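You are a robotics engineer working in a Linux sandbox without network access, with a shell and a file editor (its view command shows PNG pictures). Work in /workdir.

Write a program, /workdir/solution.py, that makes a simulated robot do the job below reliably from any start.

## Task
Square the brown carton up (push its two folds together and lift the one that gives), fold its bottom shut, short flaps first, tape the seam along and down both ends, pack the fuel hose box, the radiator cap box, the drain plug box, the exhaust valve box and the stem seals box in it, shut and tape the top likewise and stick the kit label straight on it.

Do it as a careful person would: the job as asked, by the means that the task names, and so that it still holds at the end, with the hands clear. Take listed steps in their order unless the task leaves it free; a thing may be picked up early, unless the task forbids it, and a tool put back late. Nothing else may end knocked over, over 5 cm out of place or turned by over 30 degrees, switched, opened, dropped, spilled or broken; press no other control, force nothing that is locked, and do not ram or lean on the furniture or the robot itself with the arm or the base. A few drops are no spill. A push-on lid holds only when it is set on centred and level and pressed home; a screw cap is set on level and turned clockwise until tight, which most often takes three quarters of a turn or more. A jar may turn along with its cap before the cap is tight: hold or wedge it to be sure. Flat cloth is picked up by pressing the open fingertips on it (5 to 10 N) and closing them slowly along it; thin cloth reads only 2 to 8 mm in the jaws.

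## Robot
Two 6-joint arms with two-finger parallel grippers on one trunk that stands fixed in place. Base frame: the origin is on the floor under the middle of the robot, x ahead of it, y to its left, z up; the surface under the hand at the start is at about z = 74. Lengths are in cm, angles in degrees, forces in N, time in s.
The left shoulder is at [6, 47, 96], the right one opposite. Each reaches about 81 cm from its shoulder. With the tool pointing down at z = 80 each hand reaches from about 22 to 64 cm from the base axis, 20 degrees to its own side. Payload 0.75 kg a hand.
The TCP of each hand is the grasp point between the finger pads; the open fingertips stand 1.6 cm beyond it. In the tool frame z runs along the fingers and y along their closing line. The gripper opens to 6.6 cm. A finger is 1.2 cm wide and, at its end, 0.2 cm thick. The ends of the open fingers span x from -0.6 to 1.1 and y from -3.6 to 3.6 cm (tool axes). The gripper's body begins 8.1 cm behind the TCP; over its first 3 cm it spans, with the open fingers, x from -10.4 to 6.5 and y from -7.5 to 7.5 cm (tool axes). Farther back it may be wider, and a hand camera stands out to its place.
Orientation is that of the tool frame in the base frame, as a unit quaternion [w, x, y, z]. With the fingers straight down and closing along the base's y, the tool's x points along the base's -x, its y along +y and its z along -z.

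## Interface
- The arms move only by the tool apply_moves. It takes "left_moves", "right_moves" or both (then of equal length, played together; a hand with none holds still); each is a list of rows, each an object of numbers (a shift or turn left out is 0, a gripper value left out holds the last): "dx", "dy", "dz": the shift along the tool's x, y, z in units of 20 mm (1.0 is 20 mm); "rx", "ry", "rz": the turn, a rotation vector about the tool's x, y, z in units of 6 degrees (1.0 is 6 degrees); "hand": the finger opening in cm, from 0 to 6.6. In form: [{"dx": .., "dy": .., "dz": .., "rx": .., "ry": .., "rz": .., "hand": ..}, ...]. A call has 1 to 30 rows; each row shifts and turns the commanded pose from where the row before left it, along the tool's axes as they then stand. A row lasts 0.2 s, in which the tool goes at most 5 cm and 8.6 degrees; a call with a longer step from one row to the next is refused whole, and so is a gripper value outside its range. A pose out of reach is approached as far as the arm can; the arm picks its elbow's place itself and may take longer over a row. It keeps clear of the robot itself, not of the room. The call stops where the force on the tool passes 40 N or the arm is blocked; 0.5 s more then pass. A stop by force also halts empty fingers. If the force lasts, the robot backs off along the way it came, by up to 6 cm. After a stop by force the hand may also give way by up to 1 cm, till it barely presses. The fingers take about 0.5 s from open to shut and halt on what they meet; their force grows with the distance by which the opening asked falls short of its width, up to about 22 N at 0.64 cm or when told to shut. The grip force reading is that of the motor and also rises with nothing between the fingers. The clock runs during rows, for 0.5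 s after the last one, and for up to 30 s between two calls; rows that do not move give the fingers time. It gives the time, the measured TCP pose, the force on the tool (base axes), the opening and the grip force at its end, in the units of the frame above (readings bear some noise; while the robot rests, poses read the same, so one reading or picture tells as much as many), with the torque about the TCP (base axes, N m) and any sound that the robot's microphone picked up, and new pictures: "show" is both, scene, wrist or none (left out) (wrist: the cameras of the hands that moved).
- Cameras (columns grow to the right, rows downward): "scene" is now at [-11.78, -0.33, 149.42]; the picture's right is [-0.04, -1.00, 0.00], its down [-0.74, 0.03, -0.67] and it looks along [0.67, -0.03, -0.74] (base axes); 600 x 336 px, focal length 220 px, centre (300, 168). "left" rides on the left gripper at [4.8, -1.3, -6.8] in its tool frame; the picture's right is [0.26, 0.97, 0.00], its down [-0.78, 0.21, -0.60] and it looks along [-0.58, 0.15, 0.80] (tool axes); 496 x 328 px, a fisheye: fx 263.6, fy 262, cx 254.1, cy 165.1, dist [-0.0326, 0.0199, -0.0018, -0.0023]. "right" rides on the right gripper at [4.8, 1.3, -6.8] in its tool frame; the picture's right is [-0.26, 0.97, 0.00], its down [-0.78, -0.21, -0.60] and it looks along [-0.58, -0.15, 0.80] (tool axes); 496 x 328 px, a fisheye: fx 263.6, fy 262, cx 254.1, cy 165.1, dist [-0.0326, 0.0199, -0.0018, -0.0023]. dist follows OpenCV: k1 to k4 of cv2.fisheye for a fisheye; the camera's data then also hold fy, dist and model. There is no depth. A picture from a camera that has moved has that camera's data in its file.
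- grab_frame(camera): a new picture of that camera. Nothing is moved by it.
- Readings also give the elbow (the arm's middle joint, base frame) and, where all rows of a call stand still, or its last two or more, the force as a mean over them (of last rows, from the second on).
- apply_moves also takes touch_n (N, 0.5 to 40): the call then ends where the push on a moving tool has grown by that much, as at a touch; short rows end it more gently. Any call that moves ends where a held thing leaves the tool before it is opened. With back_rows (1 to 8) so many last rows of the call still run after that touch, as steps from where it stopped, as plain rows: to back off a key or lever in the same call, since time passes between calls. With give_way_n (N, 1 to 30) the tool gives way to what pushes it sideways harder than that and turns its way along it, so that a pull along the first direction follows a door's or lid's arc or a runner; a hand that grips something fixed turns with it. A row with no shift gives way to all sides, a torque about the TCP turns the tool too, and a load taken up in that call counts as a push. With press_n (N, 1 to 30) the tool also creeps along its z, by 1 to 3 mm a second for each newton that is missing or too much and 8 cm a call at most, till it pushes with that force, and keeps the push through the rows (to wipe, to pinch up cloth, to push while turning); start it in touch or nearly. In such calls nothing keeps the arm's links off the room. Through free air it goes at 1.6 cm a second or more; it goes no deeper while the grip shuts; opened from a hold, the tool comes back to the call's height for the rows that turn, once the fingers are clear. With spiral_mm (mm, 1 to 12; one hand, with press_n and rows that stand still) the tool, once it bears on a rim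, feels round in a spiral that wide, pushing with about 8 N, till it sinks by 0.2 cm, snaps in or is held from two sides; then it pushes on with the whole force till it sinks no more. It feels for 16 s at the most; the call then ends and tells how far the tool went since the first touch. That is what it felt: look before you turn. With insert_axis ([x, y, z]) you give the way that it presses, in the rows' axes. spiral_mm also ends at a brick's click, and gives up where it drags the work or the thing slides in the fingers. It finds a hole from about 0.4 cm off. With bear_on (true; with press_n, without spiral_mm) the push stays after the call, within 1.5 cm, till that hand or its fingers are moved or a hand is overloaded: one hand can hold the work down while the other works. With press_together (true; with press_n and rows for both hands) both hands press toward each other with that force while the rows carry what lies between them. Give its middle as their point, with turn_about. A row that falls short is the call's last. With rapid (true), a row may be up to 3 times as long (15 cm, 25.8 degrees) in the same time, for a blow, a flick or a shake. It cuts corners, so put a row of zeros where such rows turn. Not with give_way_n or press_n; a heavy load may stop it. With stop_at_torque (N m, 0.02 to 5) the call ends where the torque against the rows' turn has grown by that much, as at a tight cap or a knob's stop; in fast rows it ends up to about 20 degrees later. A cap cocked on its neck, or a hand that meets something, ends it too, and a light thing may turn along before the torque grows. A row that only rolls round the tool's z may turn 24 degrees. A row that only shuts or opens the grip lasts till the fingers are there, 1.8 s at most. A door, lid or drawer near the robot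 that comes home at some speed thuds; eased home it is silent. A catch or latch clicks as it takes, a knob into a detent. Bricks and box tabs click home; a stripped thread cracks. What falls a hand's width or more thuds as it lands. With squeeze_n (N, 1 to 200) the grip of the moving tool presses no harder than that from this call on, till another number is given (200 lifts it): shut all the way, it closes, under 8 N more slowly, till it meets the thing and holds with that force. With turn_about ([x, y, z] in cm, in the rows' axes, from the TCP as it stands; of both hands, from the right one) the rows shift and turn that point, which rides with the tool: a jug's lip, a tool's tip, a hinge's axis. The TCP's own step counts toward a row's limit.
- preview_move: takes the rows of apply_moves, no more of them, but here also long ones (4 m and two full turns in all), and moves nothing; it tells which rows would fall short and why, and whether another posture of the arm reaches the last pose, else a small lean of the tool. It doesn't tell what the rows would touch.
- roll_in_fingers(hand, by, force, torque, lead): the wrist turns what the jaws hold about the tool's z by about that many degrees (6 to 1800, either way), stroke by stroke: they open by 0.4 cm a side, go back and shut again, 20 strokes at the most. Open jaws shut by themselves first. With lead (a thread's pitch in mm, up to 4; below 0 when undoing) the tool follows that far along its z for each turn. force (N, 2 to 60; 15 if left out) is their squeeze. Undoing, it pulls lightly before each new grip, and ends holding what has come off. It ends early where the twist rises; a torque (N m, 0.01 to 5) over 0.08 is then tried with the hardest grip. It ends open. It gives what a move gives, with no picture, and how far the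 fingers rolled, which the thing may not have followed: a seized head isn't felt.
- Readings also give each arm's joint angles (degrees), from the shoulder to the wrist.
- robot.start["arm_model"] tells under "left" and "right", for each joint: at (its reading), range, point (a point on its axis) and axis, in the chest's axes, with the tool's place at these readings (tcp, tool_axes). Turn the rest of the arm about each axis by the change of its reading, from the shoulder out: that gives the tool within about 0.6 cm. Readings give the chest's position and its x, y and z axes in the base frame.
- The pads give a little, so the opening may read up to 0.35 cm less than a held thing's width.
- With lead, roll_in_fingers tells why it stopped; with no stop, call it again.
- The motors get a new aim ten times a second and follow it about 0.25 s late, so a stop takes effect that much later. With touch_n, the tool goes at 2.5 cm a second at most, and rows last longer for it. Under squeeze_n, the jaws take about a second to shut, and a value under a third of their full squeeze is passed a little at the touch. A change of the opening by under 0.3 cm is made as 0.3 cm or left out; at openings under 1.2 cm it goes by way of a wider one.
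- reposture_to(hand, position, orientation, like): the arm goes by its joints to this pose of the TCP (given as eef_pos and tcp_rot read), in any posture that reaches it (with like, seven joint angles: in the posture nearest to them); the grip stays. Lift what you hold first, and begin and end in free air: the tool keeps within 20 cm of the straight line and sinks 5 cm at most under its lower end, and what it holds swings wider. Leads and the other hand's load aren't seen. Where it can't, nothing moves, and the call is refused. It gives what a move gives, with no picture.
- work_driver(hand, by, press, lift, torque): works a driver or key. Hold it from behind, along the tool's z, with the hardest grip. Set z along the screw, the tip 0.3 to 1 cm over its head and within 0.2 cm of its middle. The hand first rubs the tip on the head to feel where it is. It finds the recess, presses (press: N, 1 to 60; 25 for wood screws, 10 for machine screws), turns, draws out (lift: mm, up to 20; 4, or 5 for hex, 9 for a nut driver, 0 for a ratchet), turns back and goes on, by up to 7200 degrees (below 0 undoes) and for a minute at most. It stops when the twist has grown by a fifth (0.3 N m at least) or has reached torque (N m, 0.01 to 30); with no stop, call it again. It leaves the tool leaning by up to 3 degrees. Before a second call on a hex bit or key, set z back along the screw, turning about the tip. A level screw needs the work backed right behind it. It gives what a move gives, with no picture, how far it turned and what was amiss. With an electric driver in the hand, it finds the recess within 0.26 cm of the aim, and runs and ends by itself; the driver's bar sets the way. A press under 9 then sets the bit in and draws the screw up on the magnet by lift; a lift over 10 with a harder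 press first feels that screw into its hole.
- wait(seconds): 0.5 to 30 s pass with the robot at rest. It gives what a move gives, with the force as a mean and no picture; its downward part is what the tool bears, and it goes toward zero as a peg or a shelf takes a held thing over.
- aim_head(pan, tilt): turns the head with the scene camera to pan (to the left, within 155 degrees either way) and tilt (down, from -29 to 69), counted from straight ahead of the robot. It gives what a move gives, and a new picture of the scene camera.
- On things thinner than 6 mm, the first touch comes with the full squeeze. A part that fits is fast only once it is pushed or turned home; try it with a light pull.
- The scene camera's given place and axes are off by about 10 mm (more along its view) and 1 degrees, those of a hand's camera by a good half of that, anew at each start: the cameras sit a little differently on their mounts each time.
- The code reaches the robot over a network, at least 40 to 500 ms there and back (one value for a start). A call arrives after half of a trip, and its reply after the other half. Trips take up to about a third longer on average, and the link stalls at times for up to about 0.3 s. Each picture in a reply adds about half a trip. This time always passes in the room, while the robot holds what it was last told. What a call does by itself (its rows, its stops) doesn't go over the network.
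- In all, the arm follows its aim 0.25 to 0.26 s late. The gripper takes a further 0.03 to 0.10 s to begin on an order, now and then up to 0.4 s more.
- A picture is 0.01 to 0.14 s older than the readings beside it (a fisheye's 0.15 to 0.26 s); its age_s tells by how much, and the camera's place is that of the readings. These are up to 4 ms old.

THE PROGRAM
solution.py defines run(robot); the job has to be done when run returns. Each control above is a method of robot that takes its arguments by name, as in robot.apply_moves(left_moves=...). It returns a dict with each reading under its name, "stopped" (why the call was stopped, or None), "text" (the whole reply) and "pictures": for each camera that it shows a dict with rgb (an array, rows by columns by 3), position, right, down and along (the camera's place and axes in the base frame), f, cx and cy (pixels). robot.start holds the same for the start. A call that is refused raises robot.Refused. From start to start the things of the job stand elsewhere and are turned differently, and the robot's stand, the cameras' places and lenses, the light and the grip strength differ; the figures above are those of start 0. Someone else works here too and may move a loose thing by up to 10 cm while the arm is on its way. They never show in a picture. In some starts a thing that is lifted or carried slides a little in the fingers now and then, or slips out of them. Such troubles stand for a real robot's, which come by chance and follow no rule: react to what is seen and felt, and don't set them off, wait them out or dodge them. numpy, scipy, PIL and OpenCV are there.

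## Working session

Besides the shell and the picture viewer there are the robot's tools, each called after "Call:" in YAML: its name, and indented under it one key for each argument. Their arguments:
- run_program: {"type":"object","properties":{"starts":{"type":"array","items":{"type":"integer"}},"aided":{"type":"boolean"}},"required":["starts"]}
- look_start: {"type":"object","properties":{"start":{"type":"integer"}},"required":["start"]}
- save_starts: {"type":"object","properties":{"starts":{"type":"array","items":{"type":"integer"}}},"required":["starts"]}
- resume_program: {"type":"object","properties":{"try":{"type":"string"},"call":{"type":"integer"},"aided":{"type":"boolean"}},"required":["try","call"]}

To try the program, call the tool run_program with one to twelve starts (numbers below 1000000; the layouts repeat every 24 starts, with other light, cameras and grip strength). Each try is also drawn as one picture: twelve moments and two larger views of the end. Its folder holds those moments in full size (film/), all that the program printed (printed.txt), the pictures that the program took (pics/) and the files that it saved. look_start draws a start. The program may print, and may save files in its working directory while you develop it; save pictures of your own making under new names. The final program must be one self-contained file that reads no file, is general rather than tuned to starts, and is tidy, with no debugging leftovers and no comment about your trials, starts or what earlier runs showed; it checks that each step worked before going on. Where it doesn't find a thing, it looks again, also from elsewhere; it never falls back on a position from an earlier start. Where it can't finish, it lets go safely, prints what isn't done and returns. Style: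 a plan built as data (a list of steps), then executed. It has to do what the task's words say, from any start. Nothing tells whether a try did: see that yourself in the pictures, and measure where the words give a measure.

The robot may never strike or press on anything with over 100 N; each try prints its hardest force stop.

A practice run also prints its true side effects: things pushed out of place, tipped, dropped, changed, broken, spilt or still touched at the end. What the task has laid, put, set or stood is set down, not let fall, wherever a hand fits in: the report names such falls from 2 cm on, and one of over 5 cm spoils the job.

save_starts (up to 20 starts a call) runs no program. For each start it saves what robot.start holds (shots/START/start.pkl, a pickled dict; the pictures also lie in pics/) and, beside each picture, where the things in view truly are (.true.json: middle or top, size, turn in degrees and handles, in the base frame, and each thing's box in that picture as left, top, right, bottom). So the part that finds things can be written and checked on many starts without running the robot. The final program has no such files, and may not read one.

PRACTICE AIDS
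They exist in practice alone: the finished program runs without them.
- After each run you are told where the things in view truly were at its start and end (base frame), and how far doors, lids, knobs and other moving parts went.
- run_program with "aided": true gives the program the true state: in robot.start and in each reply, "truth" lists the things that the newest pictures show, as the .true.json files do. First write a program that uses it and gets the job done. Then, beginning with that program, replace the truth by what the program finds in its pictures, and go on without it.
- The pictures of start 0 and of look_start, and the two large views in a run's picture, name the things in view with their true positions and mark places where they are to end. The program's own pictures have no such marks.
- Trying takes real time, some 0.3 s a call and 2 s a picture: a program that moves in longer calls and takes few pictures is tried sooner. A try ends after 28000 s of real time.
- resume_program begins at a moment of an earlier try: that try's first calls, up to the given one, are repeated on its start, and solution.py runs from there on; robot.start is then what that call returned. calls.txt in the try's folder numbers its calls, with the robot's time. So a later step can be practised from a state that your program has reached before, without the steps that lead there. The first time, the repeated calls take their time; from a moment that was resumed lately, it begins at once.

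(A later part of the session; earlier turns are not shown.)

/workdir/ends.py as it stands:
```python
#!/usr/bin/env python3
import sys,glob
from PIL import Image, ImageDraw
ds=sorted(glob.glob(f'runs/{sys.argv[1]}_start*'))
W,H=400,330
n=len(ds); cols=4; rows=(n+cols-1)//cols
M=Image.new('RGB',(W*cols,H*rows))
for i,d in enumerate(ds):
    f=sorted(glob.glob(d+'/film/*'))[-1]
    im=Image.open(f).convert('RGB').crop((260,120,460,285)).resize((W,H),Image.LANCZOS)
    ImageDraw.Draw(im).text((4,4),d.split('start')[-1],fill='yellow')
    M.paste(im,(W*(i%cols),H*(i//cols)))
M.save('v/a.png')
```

Call:
run_program:
  starts: [6048,6049,6050,6051,6052,6053,6054,6055,6056,6057,6058,6059]

```text
start 6048: the program ran to its end; ended at 1640 s after 684 calls; force stops 0; side effects: none; picture: runs/170_start6048/film.png
truly, at the start (base frame, cm): brown carton middle [28.2, 3.3, 74.2], turned -86.0 degrees; fuel hose box middle [32.9, 42.8, 76.0], turned -5.0 degrees; brown carton inside top [23.7, 3.0, 82.8], turned -86.0 degrees; radiator cap box middle [38.2, 30.0, 76.0], turned -171.0 degrees; drain plug box middle [27.4, 25.6, 75.3], turned -78.0 degrees; exhaust valve box middle [51.4, -2.0, 75.4], turned -96.0 degrees; stem seals box middle [52.0, 32.1, 75.1], turned -68.0 degrees; kit label middle [43.5, -40.1, 81.5], turned -114.0 degrees; brown carton front top flap middle [37.5, 3.9, 74.2], turned to 0.0 degrees (shut 90.0, open 0.0); brown carton left top flap middle [36.9, 7.4, 74.9], turned to 0.0 degrees (shut 90.0, open 0.0); brown carton back top flap middle [38.6, -13.1, 75.2], turned to 0.0 degrees (shut 90.0, open 0.0); brown carton left wall middle [28.0, 6.8, 74.9], turned to 2.0 degrees (shut 90.0, open 0.0); brown carton back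 wall middle [29.2, -13.6, 75.2], turned to 178.0 degrees (shut 90.0, open 0.0); brown carton front bottom flap middle [18.8, 2.7, 74.2], turned to 0.0 degrees (shut 90.0, open 0.0); brown carton left bottom flap middle [19.0, 6.3, 74.9], turned to 0.0 degrees (shut 90.0, open 0.0); brown carton back bottom flap middle [19.9, -14.2, 75.2], turned to 0.0 degrees (shut 90.0, open 0.0)
truly, at the end (base frame, cm): brown carton middle [39.3, -1.8, 79.2], turned -39.0 degrees; fuel hose box middle [32.4, -9.3, 76.5], turned 52.0 degrees; brown carton inside top [33.9, -8.6, 74.8], turned -39.0 degrees; radiator cap box middle [27.5, -5.3, 79.3], turned -129.0 degrees; drain plug box middle [27.6, -5.3, 76.0], turned -129.0 degrees; exhaust valve box middle [35.7, -11.8, 76.0], turned -127.0 degrees; stem seals box middle [32.8, -9.5, 79.6], turned 51.0 degrees; kit label middle [30.6, -11.7, 84.5], turned -127.0 degrees; brown carton back top flap middle [31.6, -12.4, 84.3], turned to 89.9 degrees (shut 90.0, open 0.0); brown carton right top flap middle [40.2, -13.8, 83.9], turned to 89.9 degrees (shut 90.0, open 0.0); red tape gun middle [27.2, -44.3, 76.9], turned 96.0 degrees; brown carton back wall middle [28.9, -15.8, 79.2], turned to 92.0 degrees (shut 90.0, open 0.0); label feeder middle [46.0, -41.2, 77.7], turned -114.0 degrees; brown carton right wall middle [43.6, -16.4, 79.2], turned to 88.0 degrees (shut 90.0, open 0.0); brown carton front top flap middle [36.6, -5.2, 84.3], turned to 90.2 degrees (shut 90.0, open 0.0); brown carton left top flap middle [28.0, -3.8, 83.9], turned to 89.9 degrees (shut 90.0, open 0.0)
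truly, parts that move: brown carton front top flap turns from 90 (shut) to 0 (open) degrees: 0 at the start, -59.1 to 90.3 on the way, 90.2 at the end; brown carton left top flap turns from 90 (shut) to 0 (open) degrees: 0 at the start, -61 to 95.3 on the way, 89.9 at the end; brown carton back top flap turns from 90 (shut) to 0 (open) degrees: 0 at the start, -60.2 to 90.3 on the way, 89.9 at the end; brown carton left wall turns from 90 (shut) to 0 (open) degrees: 2 at the start, 2 to 114.7 on the way, 88 at the end; brown carton back wall turns from 90 (shut) to 0 (open) degrees: 178 at the start, 65.3 to 178 on the way, 92 at the end; brown carton front bottom flap turns from 90 (shut) to 0 (open) degrees: 0 at the start, -5 to 90.3 on the way, 90 at the end; brown carton left bottom flap turns from 90 (shut) to 0 (open) degrees: 0 at the start, -10.7 to 161.2 on the way, 89.7 at the end; brown carton back bottom flap turns from 90 (shut) to 0 (open) degrees: 0 at the start, -4.5 to 90.3 on the way, 90 at the end
Trouble trying to shut and tape its bottom: the tape does not stick.
The job is done.

start 6049: the program ran to its end; ended at 1143 s after 583 calls; force stops 0; side effects: none; picture: runs/170_start6049/film.png
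truly, at the start (base frame, cm): brown carton middle [45.4, -4.6, 74.2], turned -104.0 degrees; fuel hose box middle [43.6, 32.1, 76.0], turned -37.0 degrees; brown carton inside top [41.0, -3.5, 82.8], turned -104.0 degrees; radiator cap box middle [38.1, 45.1, 76.0], turned 112.0 degrees; drain plug box middle [34.7, 22.9, 75.3], turned 1.0 degrees; exhaust valve box middle [52.3, 15.8, 75.4], turned 106.0 degrees; stem seals box middle [31.3, 31.8, 75.1], turned 11.0 degrees; kit label middle [55.9, -44.1, 81.5], turned -66.0 degrees; brown carton back bottom flap middle [32.2, -18.9, 75.2], turned to 0.0 degrees (shut 90.0, open 0.0); brown carton front bottom flap middle [36.3, -2.3, 74.2], turned to 0.0 degrees (shut 90.0, open 0.0); brown carton left bottom flap middle [37.5, 1.0, 74.9], turned to 0.0 degrees (shut 90.0, open 0.0); brown carton back wall middle [41.4, -21.1, 75.2], turned to 178.0 degrees (shut 90.0, open 0.0); brown carton left wall middle [46.2, -1.1, 74.9], turned to 2.0 degrees (shut 90.0, open 0.0); brown carton back top flap middle [50.5, -23.3, 75.2], turned to 0.0 degrees (shut 90.0, open 0.0); brown carton left top flap middle [54.9, -3.3, 74.9], turned to 0.0 degrees (shut 90.0, open 0.0); brown carton front top flap middle [54.5, -6.8, 74.2], turned to 0.0 degrees (shut 90.0, open 0.0)
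truly, at the end (base frame, cm): brown carton middle [40.4, -1.9, 79.2], turned -40.0 degrees; fuel hose box middle [33.3, -9.3, 76.5], turned 50.0 degrees; brown carton inside top [34.8, -8.6, 74.8], turned -40.0 degrees; radiator cap box middle [28.6, -4.8, 79.3], turned -131.0 degrees; drain plug box middle [28.6, -4.9, 76.0], turned 50.0 degrees; exhaust valve box middle [36.7, -11.8, 76.0], turned 51.0 degrees; stem seals box middle [33.8, -9.5, 79.6], turned 50.0 degrees; kit label middle [31.8, -12.2, 84.5], turned -130.0 degrees; brown carton back top flap middle [32.5, -12.3, 84.3], turned to 90.1 degrees (shut 90.0, open 0.0); brown carton right top flap middle [41.0, -14.0, 83.4], turned to 96.3 degrees (shut 90.0, open 0.0); brown carton back wall middle [29.7, -15.6, 79.2], turned to 92.0 degrees (shut 90.0, open 0.0); red tape gun middle [36.8, -46.5, 76.9], turned 70.0 degrees; brown carton right wall middle [44.4, -16.6, 79.2], turned to 88.0 degrees (shut 90.0, open 0.0); brown carton front top flap middle [37.6, -5.2, 84.3], turned to 90.2 degrees (shut 90.0, open 0.0); brown carton left top flap middle [29.1, -3.6, 83.9], turned to 90.0 degrees (shut 90.0, open 0.0); brown carton right bottom flap middle [41.0, -13.9, 74.5], turned to 89.7 degrees (shut 90.0, open 0.0)
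truly, parts that move: brown carton back bottom flap turns from 90 (shut) to 0 (open) degrees: 0 at the start, -5.2 to 90.4 on the way, 90 at the end; brown carton front bottom flap turns from 90 (shut) to 0 (open) degrees: 0 at the start, -4.3 to 90.4 on the way, 90 at the end; brown carton left bottom flap turns from 90 (shut) to 0 (open) degrees: 0 at the start, -10.8 to 161.4 on the way, 89.7 at the end; brown carton back wall turns from 90 (shut) to 0 (open) degrees: 178 at the start, 69.7 to 178 on the way, 92 at the end; brown carton left wall turns from 90 (shut) to 0 (open) degrees: 2 at the start, 2 to 110.3 on the way, 88 at the end; brown carton back top flap turns from 90 (shut) to 0 (open) degrees: 0 at the start, -59 to 90.4 on the way, 90.1 at the end; brown carton left top flap turns from 90 (shut) to 0 (open) degrees: 0 at the start, -63.5 to 97.9 on the way, 90 at the end; brown carton front top flap turns from 90 (shut) to 0 (open) degrees: 0 at the start, -56.8 to 90.3 on the way, 90.2 at the end
The job is done.

start 6050: the program ran to its end; ended at 1132 s after 594 calls; force stops 0; side effects: none; picture: runs/170_start6050/film.png
truly, at the start (base frame, cm): brown carton middle [47.2, 3.3, 74.2], turned -96.0 degrees; fuel hose box middle [49.7, 32.6, 76.0], turned -1.0 degrees; brown carton inside top [42.7, 3.8, 82.8], turned -96.0 degrees; radiator cap box middle [42.2, 21.4, 76.0], turned -96.0 degrees; drain plug box middle [32.1, 23.6, 75.3], turned -151.0 degrees; exhaust valve box middle [61.5, 33.3, 75.4], turned -142.0 degrees; stem seals box middle [51.0, 25.0, 75.1], turned 68.0 degrees; kit label middle [58.5, -45.5, 81.5], turned -90.0 degrees; brown carton back bottom flap middle [36.0, -12.6, 75.2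], turned to 0.0 degrees (shut 90.0, open 0.0); brown carton back wall middle [45.3, -13.6, 75.2], turned to 178.0 degrees (shut 90.0, open 0.0); brown carton front bottom flap middle [37.8, 4.3, 74.2], turned to 0.0 degrees (shut 90.0, open 0.0); brown carton left bottom flap middle [38.6, 7.7, 74.9], turned to 0.0 degrees (shut 90.0, open 0.0); brown carton back top flap middle [54.6, -14.6, 75.2], turned to 0.0 degrees (shut 90.0, open 0.0); brown carton left wall middle [47.5, 6.8, 74.9], turned to 2.0 degrees (shut 90.0, open 0.0); brown carton front top flap middle [56.5, 2.2, 74.2], turned to 0.0 degrees (shut 90.0, open 0.0); brown carton left top flap middle [56.5, 5.8, 74.9], turned to 0.0 degrees (shut 90.0, open 0.0)
truly, at the end (base frame, cm): brown carton middle [40.5, -1.8, 79.2], turned -40.0 degrees; fuel hose box middle [33.2, -9.1, 76.5], turned 50.0 degrees; brown carton inside top [34.9, -8.4, 74.8], turned -40.0 degrees; radiator cap box middle [28.5, -5.0, 79.3], turned -130.0 degrees; drain plug box middle [28.7, -5.3, 76.0], turned -129.0 degrees; exhaust valve box middle [36.7, -11.8, 76.0], turned -129.0 degrees; stem seals box middle [33.9, -9.4, 79.6], turned 50.0 degrees; kit label middle [31.9, -12.0, 84.5], turned -131.0 degrees; brown carton back top flap middle [32.5, -12.1, 84.3], turned to 90.2 degrees (shut 90.0, open 0.0); brown carton right top flap middle [41.1, -13.7, 83.4], turned to 96.6 degrees (shut 90.0, open 0.0); red tape gun middle [35.5, -44.8, 76.9], turned 90.0 degrees; brown carton back wall middle [29.7, -15.4, 79.2], turned to 91.7 degrees (shut 90.0, open 0.0); brown carton right wall middle [44.4, -16.4, 79.2], turned to 88.3 degrees (shut 90.0, open 0.0); brown carton front top flap middle [37.7, -5.1, 84.3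], turned to 90.2 degrees (shut 90.0, open 0.0); brown carton left top flap middle [29.1, -3.5, 83.9], turned to 90.0 degrees (shut 90.0, open 0.0); brown carton back bottom flap middle [32.5, -12.1, 74.2], turned to 90.0 degrees (shut 90.0, open 0.0)
truly, parts that move: brown carton back bottom flap turns from 90 (shut) to 0 (open) degrees: 0 at the start, -5.4 to 90.5 on the way, 90 at the end; brown carton back wall turns from 90 (shut) to 0 (open) degrees: 178 at the start, 66.5 to 178 on the way, 91.7 at the end; brown carton front bottom flap turns from 90 (shut) to 0 (open) degrees: 0 at the start, -1.7 to 90.5 on the way, 90 at the end; brown carton left bottom flap turns from 90 (shut) to 0 (open) degrees: 0 at the start, -10.6 to 165.1 on the way, 89.7 at the end; brown carton back top flap turns from 90 (shut) to 0 (open) degrees: 0 at the start, -62.3 to 90.5 on the way, 90.2 at the end; brown carton left wall turns from 90 (shut) to 0 (open) degrees: 2 at the start, 2 to 113.5 on the way, 88.3 at the end; brown carton front top flap turns from 90 (shut) to 0 (open) degrees: 0 at the start, -59.3 to 90.3 on the way, 90.2 at the end; brown carton left top flap turns from 90 (shut) to 0 (open) degrees: 0 at the start, -65.2 to 95.6 on the way, 90 at the end
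The job is done.

start 6051: the program ran to its end; ended at 1064 s after 567 calls; force stops 0; side effects: none; picture: runs/170_start6051/film.png
truly, at the start (base frame, cm): brown carton middle [38.8, 0.4, 74.2], turned -76.0 degrees; fuel hose box middle [40.0, 21.4, 76.0], turned -174.0 degrees; brown carton inside top [34.5, -0.7, 82.8], turned -76.0 degrees; radiator cap box middle [31.7, 35.6, 76.0], turned 22.0 degrees; drain plug box middle [61.4, 11.3, 75.3], turned 73.0 degrees; exhaust valve box middle [54.6, 27.9, 75.4], turned 59.0 degrees; stem seals box middle [44.1, 43.0, 75.1], turned -155.0 degrees; kit label middle [48.5, -48.3, 81.5], turned -82.0 degrees; brown carton front bottom flap middle [29.7, -1.8, 74.2], turned to 0.0 degrees (shut 90.0, open 0.0); brown carton left bottom flap middle [29.2, 1.7, 74.9], turned to 0.0 degrees (shut 90.0, open 0.0); brown carton left wall middle [37.9, 3.8, 74.9], turned to 2.0 degrees (shut 90.0, open 0.0); brown carton back bottom flap middle [33.8, -18.3, 75.2], turned to 0.0 degrees (shut 90.0, open 0.0); brown carton back wall middle [42.9, -16.1, 75.2], turned to 178.0 degrees (shut 90.0, open 0.0); brown carton left top flap middle [46.7, 6.0, 74.9], turned to 0.0 degrees (shut 90.0, open 0.0); brown carton front top flap middle [47.9, 2.7, 74.2], turned to 0.0 degrees (shut 90.0, open 0.0); brown carton back top flap middle [52.0, -13.8, 75.2], turned to 0.0 degrees (shut 90.0, open 0.0)
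truly, at the end (base frame, cm): brown carton middle [39.8, -2.1, 79.2], turned -39.0 degrees; fuel hose box middle [33.1, -8.8, 76.5], turned -130.0 degrees; brown carton inside top [34.4, -8.8, 74.8], turned -39.0 degrees; radiator cap box middle [28.0, -4.7, 79.3], turned 50.0 degrees; drain plug box middle [28.1, -4.6, 76.0], turned -130.0 degrees; exhaust valve box middle [36.2, -11.9, 76.0], turned 50.0 degrees; stem seals box middle [33.2, -9.3, 79.6], turned -130.0 degrees; kit label middle [31.6, -12.4, 84.5], turned -130.0 degrees; brown carton back top flap middle [32.1, -12.6, 84.3], turned to 90.1 degrees (shut 90.0, open 0.0); brown carton right top flap middle [40.6, -14.1, 83.5], turned to 96.0 degrees (shut 90.0, open 0.0); brown carton back wall middle [29.4, -15.9, 79.2], turned to 92.1 degrees (shut 90.0, open 0.0); brown carton right wall middle [44.1, -16.7, 79.2], turned to 87.9 degrees (shut 90.0, open 0.0); red tape gun middle [32.7, -51.7, 76.9], turned 94.0 degrees; brown carton front top flap middle [37.1, -5.4, 84.3], turned to 90.2 degrees (shut 90.0, open 0.0); brown carton left top flap middle [28.6, -3.9, 83.9], turned to 90.0 degrees (shut 90.0, open 0.0); brown carton back bottom flap middle [32.1, -12.6, 74.2], turned to 90.0 degrees (shut 90.0, open 0.0)
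truly, parts that move: brown carton front bottom flap turns from 90 (shut) to 0 (open) degrees: 0 at the start, -2 to 90.3 on the way, 90 at the end; brown carton left bottom flap turns from 90 (shut) to 0 (open) degrees: 0 at the start, -11.1 to 163.2 on the way, 89.7 at the end; brown carton left wall turns from 90 (shut) to 0 (open) degrees: 2 at the start, 2 to 106.8 on the way, 87.9 at the end; brown carton back bottom flap turns from 90 (shut) to 0 (open) degrees: 0 at the start, -5.5 to 90.3 on the way, 90 at the end; brown carton back wall turns from 90 (shut) to 0 (open) degrees: 178 at the start, 73.2 to 178 on the way, 92.1 at the end; brown carton left top flap turns from 90 (shut) to 0 (open) degrees: 0 at the start, -66.9 to 98.4 on the way, 90 at the end; brown carton front top flap turns from 90 (shut) to 0 (open) degrees: 0 at the start, -59.6 to 90.3 on the way, 90.2 at the end; brown carton back top flap turns from 90 (shut) to 0 (open) degrees: 0 at the start, -60.3 to 90.4 on the way, 90.1 at the end
The job is done.

start 6052: the program ran to its end; ended at 1483 s after 718 calls; force stops 0; side effects: none; picture: runs/170_start6052/film.png
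truly, at the start (base frame, cm): brown carton middle [47.0, 1.6, 74.2], turned -106.0 degrees; fuel hose box middle [49.8, 21.7, 76.0], turned 117.0 degrees; brown carton inside top [42.7, 2.8, 82.8], turned -106.0 degrees; radiator cap box middle [39.6, 21.4, 76.0], turned 63.0 degrees; drain plug box middle [28.7, 20.7, 75.3], turned 23.0 degrees; exhaust valve box middle [53.4, 35.7, 75.4], turned 96.0 degrees; stem seals box middle [42.4, 34.3, 75.1], turned 178.0 degrees; kit label middle [53.3, -44.9, 81.5], turned -81.0 degrees; brown carton back bottom flap middle [33.4, -12.2, 75.2], turned to 0.0 degrees (shut 90.0, open 0.0); brown carton back wall middle [42.4, -14.7, 75.2], turned to 178.0 degrees (shut 90.0, open 0.0); brown carton front bottom flap middle [38.0, 4.2, 74.2], turned to 0.0 degrees (shut 90.0, open 0.0); brown carton left bottom flap middle [39.3, 7.5, 74.9], turned to 0.0 degrees (shut 90.0, open 0.0); brown carton back top flap middle [51.4, -17.3, 75.2], turned to 0.0 degrees (shut 90.0, open 0.0); brown carton left wall middle [48.0, 5.0, 74.9], turned to 2.0 degrees (shut 90.0, open 0.0); brown carton front top flap middle [56.0, -0.9, 74.2], turned to 0.0 degrees (shut 90.0, open 0.0); brown carton left top flap middle [56.6, 2.6, 74.9], turned to 0.0 degrees (shut 90.0, open 0.0)
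truly, at the end (base frame, cm): brown carton middle [41.2, -2.1, 79.2], turned -42.0 degrees; fuel hose box middle [34.0, -8.6, 76.3], turned -132.0 degrees; brown carton inside top [35.4, -8.5, 74.8], turned -42.0 degrees; radiator cap box middle [29.6, -4.7, 79.3], turned 47.0 degrees; drain plug box middle [29.5, -4.9, 76.0], turned 46.0 degrees; exhaust valve box middle [38.0, -12.0, 76.1], turned 48.0 degrees; stem seals box middle [34.5, -9.0, 79.4], turned -133.0 degrees; kit label middle [53.3, -44.9, 81.5], turned -81.0 degrees; brown carton back top flap middle [32.2, -12.6, 86.9], turned to 53.4 degrees (shut 90.0, open 0.0); brown carton right top flap middle [41.3, -14.0, 83.3], turned to 98.1 degrees (shut 90.0, open 0.0); brown carton back wall middle [29.8, -15.2, 79.2], turned to 91.4 degrees (shut 90.0, open 0.0); brown carton right wall middle [44.6, -16.8, 79.2], turned to 88.6 degrees (shut 90.0, open 0.0); brown carton front top flap middle [38.9, -4.6, 86.9], turned to 52.6 degrees (shut 90.0, open 0.0); brown carton left top flap middle [29.8, -3.3, 84.0], turned to 88.5 degrees (shut 90.0, open 0.0); brown carton right bottom flap middle [41.3, -14.0, 74.5], turned to 89.7 degrees (shut 90.0, open 0.0); brown carton back bottom flap middle [32.7, -12.0, 74.2], turned to 90.0 degrees (shut 90.0, open 0.0)
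truly, parts that move: brown carton back bottom flap turns from 90 (shut) to 0 (open) degrees: 0 at the start, -5.2 to 90.5 on the way, 90 at the end; brown carton back wall turns from 90 (shut) to 0 (open) degrees: 178 at the start, 67.6 to 178 on the way, 91.4 at the end; brown carton front bottom flap turns from 90 (shut) to 0 (open) degrees: 0 at the start, -1.5 to 90.5 on the way, 90 at the end; brown carton left bottom flap turns from 90 (shut) to 0 (open) degrees: 0 at the start, -10.6 to 165.9 on the way, 89.7 at the end; brown carton back top flap turns from 90 (shut) to 0 (open) degrees: 0 at the start, -61.4 to 90.5 on the way, 53.4 at the end; brown carton left wall turns from 90 (shut) to 0 (open) degrees: 2 at the start, 2 to 112.4 on the way, 88.6 at the end; brown carton front top flap turns from 90 (shut) to 0 (open) degrees: 0 at the start, -59.4 to 90.3 on the way, 52.6 at the end; brown carton left top flap turns from 90 (shut) to 0 (open) degrees: 0 at the start, -63.2 to 96.3 on the way, 88.5 at the end
Trouble trying to shut and tape its top: the held thing slipped out.
Trouble trying to shut and tape its top: the tape gun cannot be seen.
Trouble trying to shut and tape its top: the tape gun cannot be seen.
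Trouble trying to shut and tape its top: the tape gun cannot be seen.
Trouble trying to shut and tape its top: the tape gun cannot be seen.
Trouble trying to shut and tape its top: the tape gun cannot be seen.
Trouble trying to shut and tape its top: the tape gun cannot be seen.
Trouble trying to shut and tape its top: the tape gun cannot be seen.
Not done: shut and tape its top; lay the label on it; press the label on; put the tape gun back.

start 6053: the program ran to its end; ended at 1136 s after 606 calls; force stops 0; side effects: none; picture: runs/170_start6053/film.png
truly, at the start (base frame, cm): brown carton middle [38.5, 8.5, 74.2], turned -90.0 degrees; fuel hose box middle [31.5, 28.2, 76.0], turned 21.0 degrees; brown carton inside top [34.0, 8.5, 82.8], turned -90.0 degrees; radiator cap box middle [42.8, 32.2, 76.0], turned 180.0 degrees; drain plug box middle [57.0, 28.3, 75.3], turned -42.0 degrees; exhaust valve box middle [46.1, 44.4, 75.4], turned -96.0 degrees; stem seals box middle [26.6, 38.4, 75.1], turned 62.0 degrees; kit label middle [53.5, -40.5, 81.5], turned -90.0 degrees; brown carton back bottom flap middle [29.1, -8.5, 75.2], turned to 0.0 degrees (shut 90.0, open 0.0); brown carton back wall middle [38.5, -8.5, 75.2], turned to 178.0 degrees (shut 90.0, open 0.0); brown carton front bottom flap middle [29.1, 8.5, 74.2], turned to 0.0 degrees (shut 90.0, open 0.0); brown carton left wall middle [38.5, 12.0, 74.9], turned to 2.0 degrees (shut 90.0, open 0.0); brown carton left bottom flap middle [29.5, 12.0, 74.9], turned to 0.0 degrees (shut 90.0, open 0.0); brown carton left top flap middle [47.5, 12.0, 74.9], turned to 0.0 degrees (shut 90.0, open 0.0); brown carton back top flap middle [47.9, -8.5, 75.2], turned to 0.0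 degrees (shut 90.0, open 0.0); brown carton front top flap middle [47.9, 8.5, 74.2], turned to 0.0 degrees (shut 90.0, open 0.0)
truly, at the end (base frame, cm): brown carton middle [40.9, -1.8, 79.2], turned -41.0 degrees; fuel hose box middle [33.6, -8.8, 76.3], turned 49.0 degrees; brown carton inside top [35.2, -8.3, 74.8], turned -41.0 degrees; radiator cap box middle [29.6, -4.4, 79.3], turned -130.0 degrees; drain plug box middle [29.3, -4.7, 76.0], turned 50.0 degrees; exhaust valve box middle [37.0, -11.6, 76.0], turned -129.0 degrees; stem seals box middle [34.4, -8.8, 79.4], turned 49.0 degrees; kit label middle [32.5, -12.0, 84.5], turned -132.0 degrees; red tape gun middle [30.1, -39.5, 76.9], turned 92.0 degrees; brown carton back top flap middle [32.8, -12.0, 84.3], turned to 90.1 degrees (shut 90.0, open 0.0); brown carton right top flap middle [41.3, -13.8, 83.4], turned to 96.7 degrees (shut 90.0, open 0.0); brown carton back wall middle [29.9, -15.2, 79.2], turned to 92.0 degrees (shut 90.0, open 0.0); brown carton right wall middle [44.6, -16.5, 79.2], turned to 88.0 degrees (shut 90.0, open 0.0); brown carton front top flap middle [38.1, -5.0, 84.3], turned to 90.2 degrees (shut 90.0, open 0.0); brown carton left top flap middle [29.6, -3.2, 83.9], turned to 90.0 degrees (shut 90.0, open 0.0); brown carton right bottom flap middle [41.3, -13.8, 74.5], turned to 89.7 degrees (shut 90.0, open 0.0)
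truly, parts that move: brown carton back bottom flap turns from 90 (shut) to 0 (open) degrees: 0 at the start, -5.5 to 90.4 on the way, 90 at the end; brown carton back wall turns from 90 (shut) to 0 (open) degrees: 178 at the start, 70.1 to 178 on the way, 92 at the end; brown carton front bottom flap turns from 90 (shut) to 0 (open) degrees: 0 at the start, -1.5 to 90.6 on the way, 90 at the end; brown carton left wall turns from 90 (shut) to 0 (open) degrees: 2 at the start, 2 to 109.9 on the way, 88 at the end; brown carton left bottom flap turns from 90 (shut) to 0 (open) degrees: 0 at the start, -10.4 to 167.8 on the way, 89.7 at the end; brown carton left top flap turns from 90 (shut) to 0 (open) degrees: 0 at the start, -62.9 to 97.4 on the way, 90 at the end; brown carton back top flap turns from 90 (shut) to 0 (open) degrees: 0 at the start, -63.1 to 90.5 on the way, 90.1 at the end; brown carton front top flap turns from 90 (shut) to 0 (open) degrees: 0 at the start, -58.8 to 90.3 on the way, 90.2 at the end
Trouble trying to shut and tape its bottom: the long flaps are not held shut.
The job is done.

start 6054: the program ran to its end; ended at 1076 s after 567 calls; force stops 0; side effects: none; picture: runs/170_start6054/film.png
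truly, at the start (base frame, cm): fuel hose box middle [44.0, 20.5, 76.0], turned -93.0 degrees; brown carton inside top [39.0, -1.5, 82.8], turned -90.0 degrees; radiator cap box middle [34.8, 38.8, 76.0], turned -96.0 degrees; drain plug box middle [62.0, 18.9, 75.3], turned -63.0 degrees; exhaust valve box middle [52.5, 25.9, 75.4], turned 75.0 degrees; stem seals box middle [42.1, 39.4, 75.1], turned 74.0 degrees; kit label middle [58.5, -50.5, 81.5], turned -90.0 degrees; brown carton left bottom flap middle [34.5, 2.0, 74.9], turned to 0.0 degrees (shut 90.0, open 0.0); brown carton back bottom flap middle [34.1, -18.5, 75.2], turned to 0.0 degrees (shut 90.0, open 0.0); brown carton front bottom flap middle [34.1, -1.5, 74.2], turned to 0.0 degrees (shut 90.0, open 0.0); brown carton left wall middle [43.5, 2.0, 74.9], turned to 2.0 degrees (shut 90.0, open 0.0); brown carton back wall middle [43.5, -18.5, 75.2], turned to 178.0 degrees (shut 90.0, open 0.0); brown carton left top flap middle [52.5, 2.0, 74.9], turned to 0.0 degrees (shut 90.0, open 0.0); brown carton front top flap middle [52.9, -1.5, 74.2], turned to 0.0 degrees (shut 90.0, open 0.0); brown carton back top flap middle [52.9, -18.5, 75.2], turned to 0.0 degrees (shut 90.0, open 0.0)
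truly, at the end (base frame, cm): brown carton middle [40.5, -1.6, 79.2], turned -39.0 degrees; fuel hose box middle [32.8, -9.1, 76.5], turned -130.0 degrees; brown carton inside top [35.1, -8.3, 74.8], turned -39.0 degrees; radiator cap box middle [28.6, -4.1, 79.3], turned 49.0 degrees; drain plug box middle [28.7, -4.6, 76.0], turned 50.0 degrees; exhaust valve box middle [36.6, -11.4, 76.0], turned 51.0 degrees; stem seals box middle [33.5, -8.9, 79.6], turned 50.0 degrees; kit label middle [31.8, -11.6, 84.5], turned -126.0 degrees; brown carton back top flap middle [32.7, -12.0, 84.3], turned to 90.2 degrees (shut 90.0, open 0.0); brown carton right top flap middle [41.3, -13.5, 83.4], turned to 96.3 degrees (shut 90.0, open 0.0); brown carton back wall middle [30.0, -15.4, 79.2], turned to 91.8 degrees (shut 90.0, open 0.0); red tape gun middle [35.3, -49.7, 76.9], turned 90.0 degrees; brown carton right wall middle [44.7, -16.1, 79.2], turned to 88.2 degrees (shut 90.0, open 0.0); brown carton front top flap middle [37.8, -4.9, 84.3], turned to 90.2 degrees (shut 90.0, open 0.0); brown carton left top flap middle [29.2, -3.5, 83.9], turned to 89.9 degrees (shut 90.0, open 0.0); brown carton right bottom flap middle [41.3, -13.5, 74.5], turned to 89.7 degrees (shut 90.0, open 0.0)
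truly, parts that move: brown carton left bottom flap turns from 90 (shut) to 0 (open) degrees: 0 at the start, -11.5 to 167.9 on the way, 89.7 at the end; brown carton back bottom flap turns from 90 (shut) to 0 (open) degrees: 0 at the start, -4.7 to 90.4 on the way, 90 at the end; brown carton front bottom flap turns from 90 (shut) to 0 (open) degrees: 0 at the start, -1.6 to 90.6 on the way, 90 at the end; brown carton left wall turns from 90 (shut) to 0 (open) degrees: 2 at the start, 2 to 114 on the way, 88.2 at the end; brown carton back wall turns from 90 (shut) to 0 (open) degrees: 178 at the start, 66 to 178 on the way, 91.8 at the end; brown carton left top flap turns from 90 (shut) to 0 (open) degrees: 0 at the start, -70.3 to 98.5 on the way, 89.9 at the end; brown carton front top flap turns from 90 (shut) to 0 (open) degrees: 0 at the start, -62.2 to 90.3 on the way, 90.2 at the end; brown carton back top flap turns from 90 (shut) to 0 (open) degrees: 0 at the start, -63.9 to 90.5 on the way, 90.2 at the end
The job is done.

start 6055: the program ran to its end; ended at 1228 s after 618 calls; force stops 0; side effects: none; picture: runs/170_start6055/film.png
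truly, at the start (base frame, cm): brown carton middle [38.3, 6.0, 74.2], turned -65.0 degrees; fuel hose box middle [57.3, 24.3, 76.0], turned -76.0 degrees; brown carton inside top [34.3, 4.1, 82.8], turned -65.0 degrees; radiator cap box middle [27.1, 52.5, 76.0], turned 109.0 degrees; drain plug box middle [27.7, 25.7, 75.3], turned 114.0 degrees; exhaust valve box middle [38.4, 26.0, 75.4], turned -146.0 degrees; stem seals box middle [38.4, 38.0, 75.1], turned -105.0 degrees; kit label middle [66.3, -35.5, 81.5], turned -119.0 degrees; brown carton left bottom flap middle [28.7, 5.4, 74.9], turned to 0.0 degrees (shut 90.0, open 0.0); brown carton front bottom flap middle [29.8, 2.0, 74.2], turned to 0.0 degrees (shut 90.0, open 0.0); brown carton left top flap middle [45.0, 13.0, 74.9], turned to 0.0 degrees (shut 90.0, open 0.0); brown carton left wall middle [36.8, 9.2, 74.9], turned to 2.0 degrees (shut 90.0, open 0.0); brown carton back bottom flap middle [37.0, -13.4, 75.2], turned to 0.0 degrees (shut 90.0, open 0.0); brown carton front top flap middle [46.8, 9.9, 74.2], turned to 0.0 degrees (shut 90.0, open 0.0); brown carton back wall middle [45.5, -9.4, 75.2], turned to 178.0 degrees (shut 90.0, open 0.0); brown carton back top flap middle [54.0, -5.5, 75.2], turned to 0.0 degrees (shut 90.0, open 0.0)
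truly, at the end (base frame, cm): brown carton middle [40.1, -2.7, 79.2], turned -39.0 degrees; fuel hose box middle [33.2, -9.7, 76.5], turned -131.0 degrees; brown carton inside top [34.6, -9.5, 74.8], turned -39.0 degrees; radiator cap box middle [28.5, -5.4, 79.3], turned -131.0 degrees; drain plug box middle [28.6, -5.5, 76.0], turned -131.0 degrees; exhaust valve box middle [36.8, -12.2, 76.0], turned -130.0 degrees; stem seals box middle [33.6, -10.0, 79.6], turned -131.0 degrees; kit label middle [31.6, -12.6, 84.5], turned -127.0 degrees; brown carton back top flap middle [32.2, -13.1, 84.3], turned to 90.0 degrees (shut 90.0, open 0.0); brown carton right top flap middle [40.9, -14.7, 83.3], turned to 97.7 degrees (shut 90.0, open 0.0); brown carton back wall middle [29.5, -16.5, 79.2], turned to 91.7 degrees (shut 90.0, open 0.0); red tape gun middle [41.8, -41.6, 76.9], turned 90.0 degrees; brown carton right wall middle [44.2, -17.3, 79.2], turned to 88.3 degrees (shut 90.0, open 0.0); brown carton front top flap middle [37.4, -6.1, 84.3], turned to 90.2 degrees (shut 90.0, open 0.0); brown carton left top flap middle [28.8, -4.6, 83.9], turned to 89.9 degrees (shut 90.0, open 0.0); brown carton back bottom flap middle [32.2, -13.1, 74.2], turned to 90.0 degrees (shut 90.0, open 0.0)
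truly, parts that move: brown carton left bottom flap turns from 90 (shut) to 0 (open) degrees: 0 at the start, -10.9 to 166.5 on the way, 89.7 at the end; brown carton front bottom flap turns from 90 (shut) to 0 (open) degrees: 0 at the start, -2.5 to 90.5 on the way, 90 at the end; brown carton left top flap turns from 90 (shut) to 0 (open) degrees: 0 at the start, -63.9 to 96.6 on the way, 89.9 at the end; brown carton left wall turns from 90 (shut) to 0 (open) degrees: 2 at the start, 2 to 110 on the way, 88.3 at the end; brown carton back bottom flap turns from 90 (shut) to 0 (open) degrees: 0 at the start, -5.2 to 90.4 on the way, 90 at the end; brown carton front top flap turns from 90 (shut) to 0 (open) degrees: 0 at the start, -58.8 to 90.3 on the way, 90.2 at the end; brown carton back wall turns from 90 (shut) to 0 (open) degrees: 178 at the start, 70 to 178 on the way, 91.7 at the end; brown carton back top flap turns from 90 (shut) to 0 (open) degrees: 0 at the start, -59 to 90.5 on the way, 90 at the end
The job is done.

start 6056: the program ran to its end; ended at 1219 s after 590 calls; force stops 0; side effects: none; picture: runs/170_start6056/film.png
truly, at the start (base frame, cm): brown carton middle [47.9, 1.1, 74.2], turned -89.0 degrees; fuel hose box middle [54.7, 47.5, 76.0], turned -164.0 degrees; brown carton inside top [43.4, 1.0, 82.8], turned -89.0 degrees; radiator cap box middle [38.3, 34.1, 76.0], turned 63.0 degrees; drain plug box middle [39.3, 20.2, 75.3], turned -126.0 degrees; exhaust valve box middle [64.4, 30.7, 75.4], turned 114.0 degrees; stem seals box middle [68.0, 14.7, 75.1], turned -94.0 degrees; kit label middle [59.8, -43.7, 81.5], turned -95.0 degrees; brown carton back bottom flap middle [38.8, -16.1, 75.2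], turned to 0.0 degrees (shut 90.0, open 0.0); brown carton left bottom flap middle [38.8, 4.5, 74.9], turned to 0.0 degrees (shut 90.0, open 0.0); brown carton left wall middle [47.8, 4.6, 74.9], turned to 2.0 degrees (shut 90.0, open 0.0); brown carton front bottom flap middle [38.5, 0.9, 74.2], turned to 0.0 degrees (shut 90.0, open 0.0); brown carton back wall middle [48.2, -15.9, 75.2], turned to 178.0 degrees (shut 90.0, open 0.0); brown carton left top flap middle [56.8, 4.8, 74.9], turned to 0.0 degrees (shut 90.0, open 0.0); brown carton front top flap middle [57.3, 1.3, 74.2], turned to 0.0 degrees (shut 90.0, open 0.0); brown carton back top flap middle [57.6, -15.7, 75.2], turned to 0.0 degrees (shut 90.0, open 0.0)
truly, at the end (base frame, cm): brown carton middle [40.8, -1.8, 79.2], turned -38.0 degrees; fuel hose box middle [34.1, -9.1, 76.3], turned -127.0 degrees; brown carton inside top [35.5, -8.7, 74.8], turned -38.0 degrees; radiator cap box middle [29.3, -5.2, 79.3], turned 53.0 degrees; drain plug box middle [29.5, -5.3, 76.0], turned -127.0 degrees; exhaust valve box middle [38.3, -12.0, 76.1], turned -127.0 degrees; stem seals box middle [34.6, -9.2, 79.4], turned -127.0 degrees; kit label middle [33.2, -12.3, 84.5], turned -127.0 degrees; brown carton back top flap middle [33.3, -12.4, 84.3], turned to 90.2 degrees (shut 90.0, open 0.0); brown carton right top flap middle [41.9, -13.7, 83.9], turned to 89.9 degrees (shut 90.0, open 0.0); brown carton back wall middle [30.6, -15.9, 79.2], turned to 91.7 degrees (shut 90.0, open 0.0); brown carton right wall middle [45.4, -16.3, 79.2], turned to 88.3 degrees (shut 90.0, open 0.0); red tape gun middle [44.1, -48.6, 76.9], turned 93.0 degrees; brown carton front top flap middle [38.2, -5.2, 84.3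], turned to 90.2 degrees (shut 90.0, open 0.0); brown carton left top flap middle [29.6, -3.9, 83.9], turned to 89.9 degrees (shut 90.0, open 0.0); brown carton back bottom flap middle [33.3, -12.4, 74.2], turned to 90.0 degrees (shut 90.0, open 0.0)
truly, parts that move: brown carton back bottom flap turns from 90 (shut) to 0 (open) degrees: 0 at the start, -6.1 to 90.5 on the way, 90 at the end; brown carton left bottom flap turns from 90 (shut) to 0 (open) degrees: 0 at the start, -10.6 to 166.5 on the way, 89.7 at the end; brown carton left wall turns from 90 (shut) to 0 (open) degrees: 2 at the start, 2 to 111.9 on the way, 88.3 at the end; brown carton front bottom flap turns from 90 (shut) to 0 (open) degrees: 0 at the start, -1.5 to 90.6 on the way, 90 at the end; brown carton back wall turns from 90 (shut) to 0 (open) degrees: 178 at the start, 68.1 to 178 on the way, 91.7 at the end; brown carton left top flap turns from 90 (shut) to 0 (open) degrees: 0 at the start, -60.7 to 96.6 on the way, 89.9 at the end; brown carton front top flap turns from 90 (shut) to 0 (open) degrees: 0 at the start, -60.5 to 90.3 on the way, 90.2 at the end; brown carton back top flap turns from 90 (shut) to 0 (open) degrees: 0 at the start, -58.5 to 90.3 on the way, 90.2 at the end
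The job is done.

start 6057: the program ran to its end; ended at 1387 s after 587 calls; force stops 0; side effects: none; picture: runs/170_start6057/film.png
truly, at the start (base frame, cm): brown carton middle [48.8, -0.5, 74.2], turned -95.0 degrees; fuel hose box middle [47.3, 24.7, 76.0], turned 106.0 degrees; brown carton inside top [44.3, -0.1, 82.8], turned -95.0 degrees; radiator cap box middle [53.3, 37.6, 76.0], turned 115.0 degrees; drain plug box middle [61.8, 19.3, 75.3], turned -108.0 degrees; exhaust valve box middle [34.5, 22.2, 75.4], turned 125.0 degrees; stem seals box middle [40.9, 36.3, 75.1], turned 65.0 degrees; kit label middle [51.8, -41.4, 81.5], turned -123.0 degrees; brown carton front bottom flap middle [39.4, 0.4, 74.2], turned to 0.0 degrees (shut 90.0, open 0.0); brown carton back bottom flap middle [37.8, -16.6, 75.2], turned to 0.0 degrees (shut 90.0, open 0.0); brown carton left bottom flap middle [40.1, 3.8, 74.9], turned to 0.0 degrees (shut 90.0, open 0.0); brown carton left wall middle [49.1, 3.0, 74.9], turned to 2.0 degrees (shut 90.0, open 0.0); brown carton back wall middle [47.2, -17.4, 75.2], turned to 178.0 degrees (shut 90.0, open 0.0); brown carton front top flap middle [58.1, -1.4, 74.2], turned to 0.0 degrees (shut 90.0, open 0.0); brown carton left top flap middle [58.1, 2.1, 74.9], turned to 0.0 degrees (shut 90.0, open 0.0); brown carton back top flap middle [56.5, -18.3, 75.2], turned to 0.0 degrees (shut 90.0, open 0.0)
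truly, at the end (base frame, cm): brown carton middle [39.9, -1.7, 79.2], turned -38.0 degrees; fuel hose box middle [32.6, -8.9, 76.5], turned -128.0 degrees; brown carton inside top [34.5, -8.5, 74.8], turned -38.0 degrees; radiator cap box middle [27.7, -5.0, 79.3], turned -130.0 degrees; drain plug box middle [28.1, -4.7, 76.0], turned -129.0 degrees; exhaust valve box middle [36.0, -11.5, 76.0], turned -128.0 degrees; stem seals box middle [33.2, -9.1, 79.6], turned 51.0 degrees; kit label middle [31.1, -11.7, 84.5], turned -127.0 degrees; brown carton back top flap middle [32.0, -12.1, 84.3], turned to 90.0 degrees (shut 90.0, open 0.0); brown carton right top flap middle [40.8, -13.5, 83.9], turned to 89.9 degrees (shut 90.0, open 0.0); red tape gun middle [35.1, -46.1, 76.9], turned 85.0 degrees; brown carton back wall middle [29.3, -15.5, 79.2], turned to 90.9 degrees (shut 90.0, open 0.0); brown carton right wall middle [44.2, -16.1, 79.2], turned to 89.1 degrees (shut 90.0, open 0.0); brown carton front top flap middle [37.2, -5.1, 84.3], turned to 90.2 degrees (shut 90.0, open 0.0); brown carton left top flap middle [28.5, -3.7, 83.9], turned to 89.9 degrees (shut 90.0, open 0.0); brown carton back bottom flap middle [32.0, -12.1, 74.2], turned to 90.0 degrees (shut 90.0, open 0.0)
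truly, parts that move: brown carton front bottom flap turns from 90 (shut) to 0 (open) degrees: 0 at the start, -2.4 to 90.5 on the way, 90 at the end; brown carton back bottom flap turns from 90 (shut) to 0 (open) degrees: 0 at the start, -4.7 to 90.6 on the way, 90 at the end; brown carton left bottom flap turns from 90 (shut) to 0 (open) degrees: 0 at the start, -10.6 to 161.6 on the way, 89.7 at the end; brown carton left wall turns from 90 (shut) to 0 (open) degrees: 2 at the start, 2 to 115.2 on the way, 89.1 at the end; brown carton back wall turns from 90 (shut) to 0 (open) degrees: 178 at the start, 64.8 to 178 on the way, 90.9 at the end; brown carton front top flap turns from 90 (shut) to 0 (open) degrees: 0 at the start, -61.8 to 90.3 on the way, 90.2 at the end; brown carton left top flap turns from 90 (shut) to 0 (open) degrees: 0 at the start, -64.3 to 95.2 on the way, 89.9 at the end; brown carton back top flap turns from 90 (shut) to 0 (open) degrees: 0 at the start, -60.6 to 90.3 on the way, 90 at the end
Trouble trying to make room for the carton: the held thing slipped out.
The job is done.

start 6058: the program ran to its end; ended at 1206 s after 590 calls; force stops 0; side effects: none; picture: runs/170_start6058/film.png
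truly, at the start (base frame, cm): brown carton middle [38.5, -1.5, 74.2], turned -90.0 degrees; fuel hose box middle [57.8, 19.4, 76.0], turned -56.0 degrees; brown carton inside top [34.0, -1.5, 82.8], turned -90.0 degrees; radiator cap box middle [46.7, 39.3, 76.0], turned -6.0 degrees; drain plug box middle [28.4, 23.8, 75.3], turned 175.0 degrees; exhaust valve box middle [44.6, 22.2, 75.4], turned -15.0 degrees; stem seals box middle [30.8, 40.0, 75.1], turned -112.0 degrees; kit label middle [53.5, -50.5, 81.5], turned -90.0 degrees; brown carton back wall middle [38.5, -18.5, 75.2], turned to 178.0 degrees (shut 90.0, open 0.0); brown carton back bottom flap middle [29.1, -18.5, 75.2], turned to 0.0 degrees (shut 90.0, open 0.0); brown carton front bottom flap middle [29.1, -1.5, 74.2], turned to 0.0 degrees (shut 90.0, open 0.0); brown carton left bottom flap middle [29.5, 2.0, 74.9], turned to 0.0 degrees (shut 90.0, open 0.0); brown carton left wall middle [38.5, 2.0, 74.9], turned to 2.0 degrees (shut 90.0, open 0.0); brown carton back top flap middle [47.9, -18.5, 75.2], turned to 0.0 degrees (shut 90.0, open 0.0); brown carton front top flap middle [47.9, -1.5, 74.2], turned to 0.0 degrees (shut 90.0, open 0.0); brown carton left top flap middle [47.5, 2.0, 74.9], turned to 0.0 degrees (shut 90.0, open 0.0)
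truly, at the end (base frame, cm): brown carton middle [41.4, -1.8, 79.2], turned -43.0 degrees; fuel hose box middle [33.9, -8.6, 76.5], turned 48.0 degrees; brown carton inside top [35.6, -8.2, 74.8], turned -43.0 degrees; radiator cap box middle [29.3, -4.5, 79.3], turned 48.0 degrees; drain plug box middle [29.4, -4.5, 76.0], turned -133.0 degrees; exhaust valve box middle [37.3, -11.4, 76.0], turned 49.0 degrees; stem seals box middle [34.5, -8.9, 79.6], turned 48.0 degrees; kit label middle [32.3, -11.5, 84.5], turned -134.0 degrees; brown carton back top flap middle [33.0, -11.8, 84.3], turned to 90.0 degrees (shut 90.0, open 0.0); brown carton right top flap middle [41.5, -13.8, 83.4], turned to 97.3 degrees (shut 90.0, open 0.0); brown carton back wall middle [30.1, -14.9, 79.2], turned to 91.8 degrees (shut 90.0, open 0.0); red tape gun middle [30.7, -49.7, 76.9], turned 89.0 degrees; brown carton right wall middle [44.7, -16.6, 79.2], turned to 88.2 degrees (shut 90.0, open 0.0); brown carton front top flap middle [38.5, -5.0, 84.3], turned to 90.2 degrees (shut 90.0, open 0.0); brown carton right bottom flap middle [41.5, -13.8, 74.5], turned to 89.7 degrees (shut 90.0, open 0.0); brown carton left top flap middle [30.0, -2.9, 83.9], turned to 89.9 degrees (shut 90.0, open 0.0)
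truly, parts that move: brown carton back wall turns from 90 (shut) to 0 (open) degrees: 178 at the start, 71.5 to 178 on the way, 91.8 at the end; brown carton back bottom flap turns from 90 (shut) to 0 (open) degrees: 0 at the start, -5 to 90.5 on the way, 90 at the end; brown carton front bottom flap turns from 90 (shut) to 0 (open) degrees: 0 at the start, -1.5 to 90.6 on the way, 90 at the end; brown carton left bottom flap turns from 90 (shut) to 0 (open) degrees: 0 at the start, -10.1 to 168.4 on the way, 89.7 at the end; brown carton left wall turns from 90 (shut) to 0 (open) degrees: 2 at the start, 2 to 108.5 on the way, 88.2 at the end; brown carton back top flap turns from 90 (shut) to 0 (open) degrees: 0 at the start, -61.5 to 90.5 on the way, 90 at the end; brown carton front top flap turns from 90 (shut) to 0 (open) degrees: 0 at the start, -58.5 to 90.3 on the way, 90.2 at the end; brown carton left top flap turns from 90 (shut) to 0 (open) degrees: 0 at the start, -65.8 to 95.4 on the way, 89.9 at the end
The job is done.

start 6059: the program ran to its end; ended at 1237 s after 593 calls; force stops 0; side effects: none; picture: runs/170_start6059/film.png
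truly, at the start (base frame, cm): brown carton middle [42.2, 5.7, 74.2], turned -103.0 degrees; fuel hose box middle [52.0, 38.5, 76.0], turned -80.0 degrees; brown carton inside top [37.9, 6.7, 82.8], turned -103.0 degrees; radiator cap box middle [31.4, 49.8, 76.0], turned 28.0 degrees; drain plug box middle [40.8, 37.3, 75.3], turned 167.0 degrees; exhaust valve box middle [64.2, 25.9, 75.4], turned -120.0 degrees; stem seals box middle [60.4, 35.7, 75.1], turned -13.0 degrees; kit label middle [53.4, -29.6, 81.5], turned -91.0 degrees; red tape gun middle [38.0, -42.4, 76.9], turned 91.0 degrees; brown carton left bottom flap middle [34.3, 11.2, 74.9], turned to 0.0 degrees (shut 90.0, open 0.0); brown carton left wall middle [43.0, 9.1, 74.9], turned to 2.0 degrees (shut 90.0, open 0.0); brown carton front bottom flap middle [33.1, 7.8, 74.2], turned to 0.0 degrees (shut 90.0, open 0.0); label feeder middle [56.0, -29.6, 77.7], turned -91.0 degrees; brown carton left top flap middle [51.8, 7.0, 74.9], turned to 0.0 degrees (shut 90.0, open 0.0); brown carton front top flap middle [51.4, 3.5, 74.2], turned to 0.0 degrees (shut 90.0, open 0.0)
truly, at the end (base frame, cm): brown carton middle [38.2, 1.2, 79.2], turned -30.0 degrees; fuel hose box middle [32.2, -6.9, 76.3], turned -119.0 degrees; brown carton inside top [33.9, -6.3, 74.8], turned -30.0 degrees; radiator cap box middle [26.8, -3.8, 79.3], turned 60.0 degrees; drain plug box middle [26.9, -3.8, 76.0], turned -121.0 degrees; exhaust valve box middle [36.0, -9.0, 76.0], turned -119.0 degrees; stem seals box middle [32.4, -7.1, 79.4], turned 59.0 degrees; kit label middle [31.5, -10.2, 84.5], turned -121.0 degrees; red tape gun middle [37.7, -42.4, 76.9], turned 90.0 degrees; brown carton back top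 flap middle [31.9, -10.2, 84.3], turned to 90.2 degrees (shut 90.0, open 0.0); brown carton back wall middle [29.8, -14.0, 79.2], turned to 90.9 degrees (shut 90.0, open 0.0); brown carton right top flap middle [40.8, -10.3, 83.9], turned to 89.9 degrees (shut 90.0, open 0.0); brown carton right wall middle [44.6, -12.4, 79.2], turned to 89.1 degrees (shut 90.0, open 0.0); brown carton front top flap middle [36.0, -2.5, 84.3], turned to 90.2 degrees (shut 90.0, open 0.0); label feeder middle [56.2, -29.6, 77.7], turned -92.0 degrees; brown carton left top flap middle [27.2, -2.5, 83.9], turned to 89.9 degrees (shut 90.0, open 0.0)
truly, parts that move: brown carton left bottom flap turns from 90 (shut) to 0 (open) degrees: 0 at the start, -10.7 to 161.8 on the way, 89.7 at the end; brown carton left wall turns from 90 (shut) to 0 (open) degrees: 2 at the start, 2 to 110.2 on the way, 89.1 at the end; brown carton front bottom flap turns from 90 (shut) to 0 (open) degrees: 0 at the start, -1.5 to 90.5 on the way, 90 at the end; brown carton left top flap turns from 90 (shut) to 0 (open) degrees: 0 at the start, -66.7 to 97.1 on the way, 89.9 at the end; brown carton front top flap turns from 90 (shut) to 0 (open) degrees: 0 at the start, -60.5 to 90.3 on the way, 90.2 at the end; brown carton right wall turns from 90 (shut) to 0 (open) degrees: 2 at the start, 2 to 110.2 on the way, 89.1 at the end; brown carton right top flap turns from 90 (shut) to 0 (open) degrees: -0 at the start, -64.4 to 160.5 on the way, 89.9 at the end; brown carton back wall turns from 90 (shut) to 0 (open) degrees: 178 at the start, 69.8 to 178 on the way, 90.9 at the end
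Trouble trying to pack the radiator cap box: the held thing slipped out.
The job is done.
```

```bash
cd /workdir && cmp final.py solution.py && ./ends.py 170; ls runs/170_start6052/pics | tail -3; ls runs/170_start6052/pics | wc -l; cat pm.py cl.py
```

```text
741_scene.png
742_scene.json
742_scene.png
448
#!/usr/bin/env python3
# pm.py RUN N N ...: the program's pictures nearest to these numbers -> v/a.png
import sys,glob,cv2,numpy as np,os
fs={int(os.path.basename(f).split('_')[0]):f for f in glob.glob(f'/workdir/runs/{sys.argv[1]}/pics/*.png')}
ims=[]
for n in sys.argv[2:]:
    k=min(fs,key=lambda k:abs(k-int(n))); im=cv2.imread(fs[k]); im=cv2.resize(im[20:260,110:490] if 'scene' in fs[k] else im[::-1,::-1],(420,272),interpolation=cv2.INTER_CUBIC)
    cv2.putText(im,os.path.basename(fs[k]),(3,12),0,.45,(0,255,255)); ims.append(im)
while len(ims)%3 and len(ims)>3: ims.append(ims[0]*0)
cv2.imwrite('/workdir/v/a.png',np.vstack([np.hstack(ims[i:i+3]) for i in range(0,len(ims),3)]))
#!/usr/bin/env python3
# cl.py RUN lo hi: the calls of a clean try, with the pictures' numbers
import glob,os,sys
run,lo,hi=sys.argv[1],int(sys.argv[2]),int(sys.argv[3])
fs=sorted(glob.glob(f'/workdir/runs/{run}/pics/*.png'),key=lambda f:int(os.path.basename(f).split('_')[0]))
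L=[l.split() for l in open(f'/workdir/runs/{run}/calls.txt') if l[0].isdigit()]
G=[int(l[0]) for l in L if l[3] in('grab_frame','aim_head')]
P={g:os.path.basename(f).split('.')[0] for g,f in zip(G,fs[len(fs)-len(G):])}
s=''
for a,b in zip(L,L[1:]):
    n=int(b[0])
    if lo<=n<=hi: s+= (f' [{n}:{P[n][:-4] if "left" in P[n] else P[n][:-5]}{P[n].split("_")[1][0]}]'.replace('_','') if n in P else f' {float(b[1])-float(a[1]):.1f}'+('R' if b[3].startswith('rep') else ''))
print(s)
```

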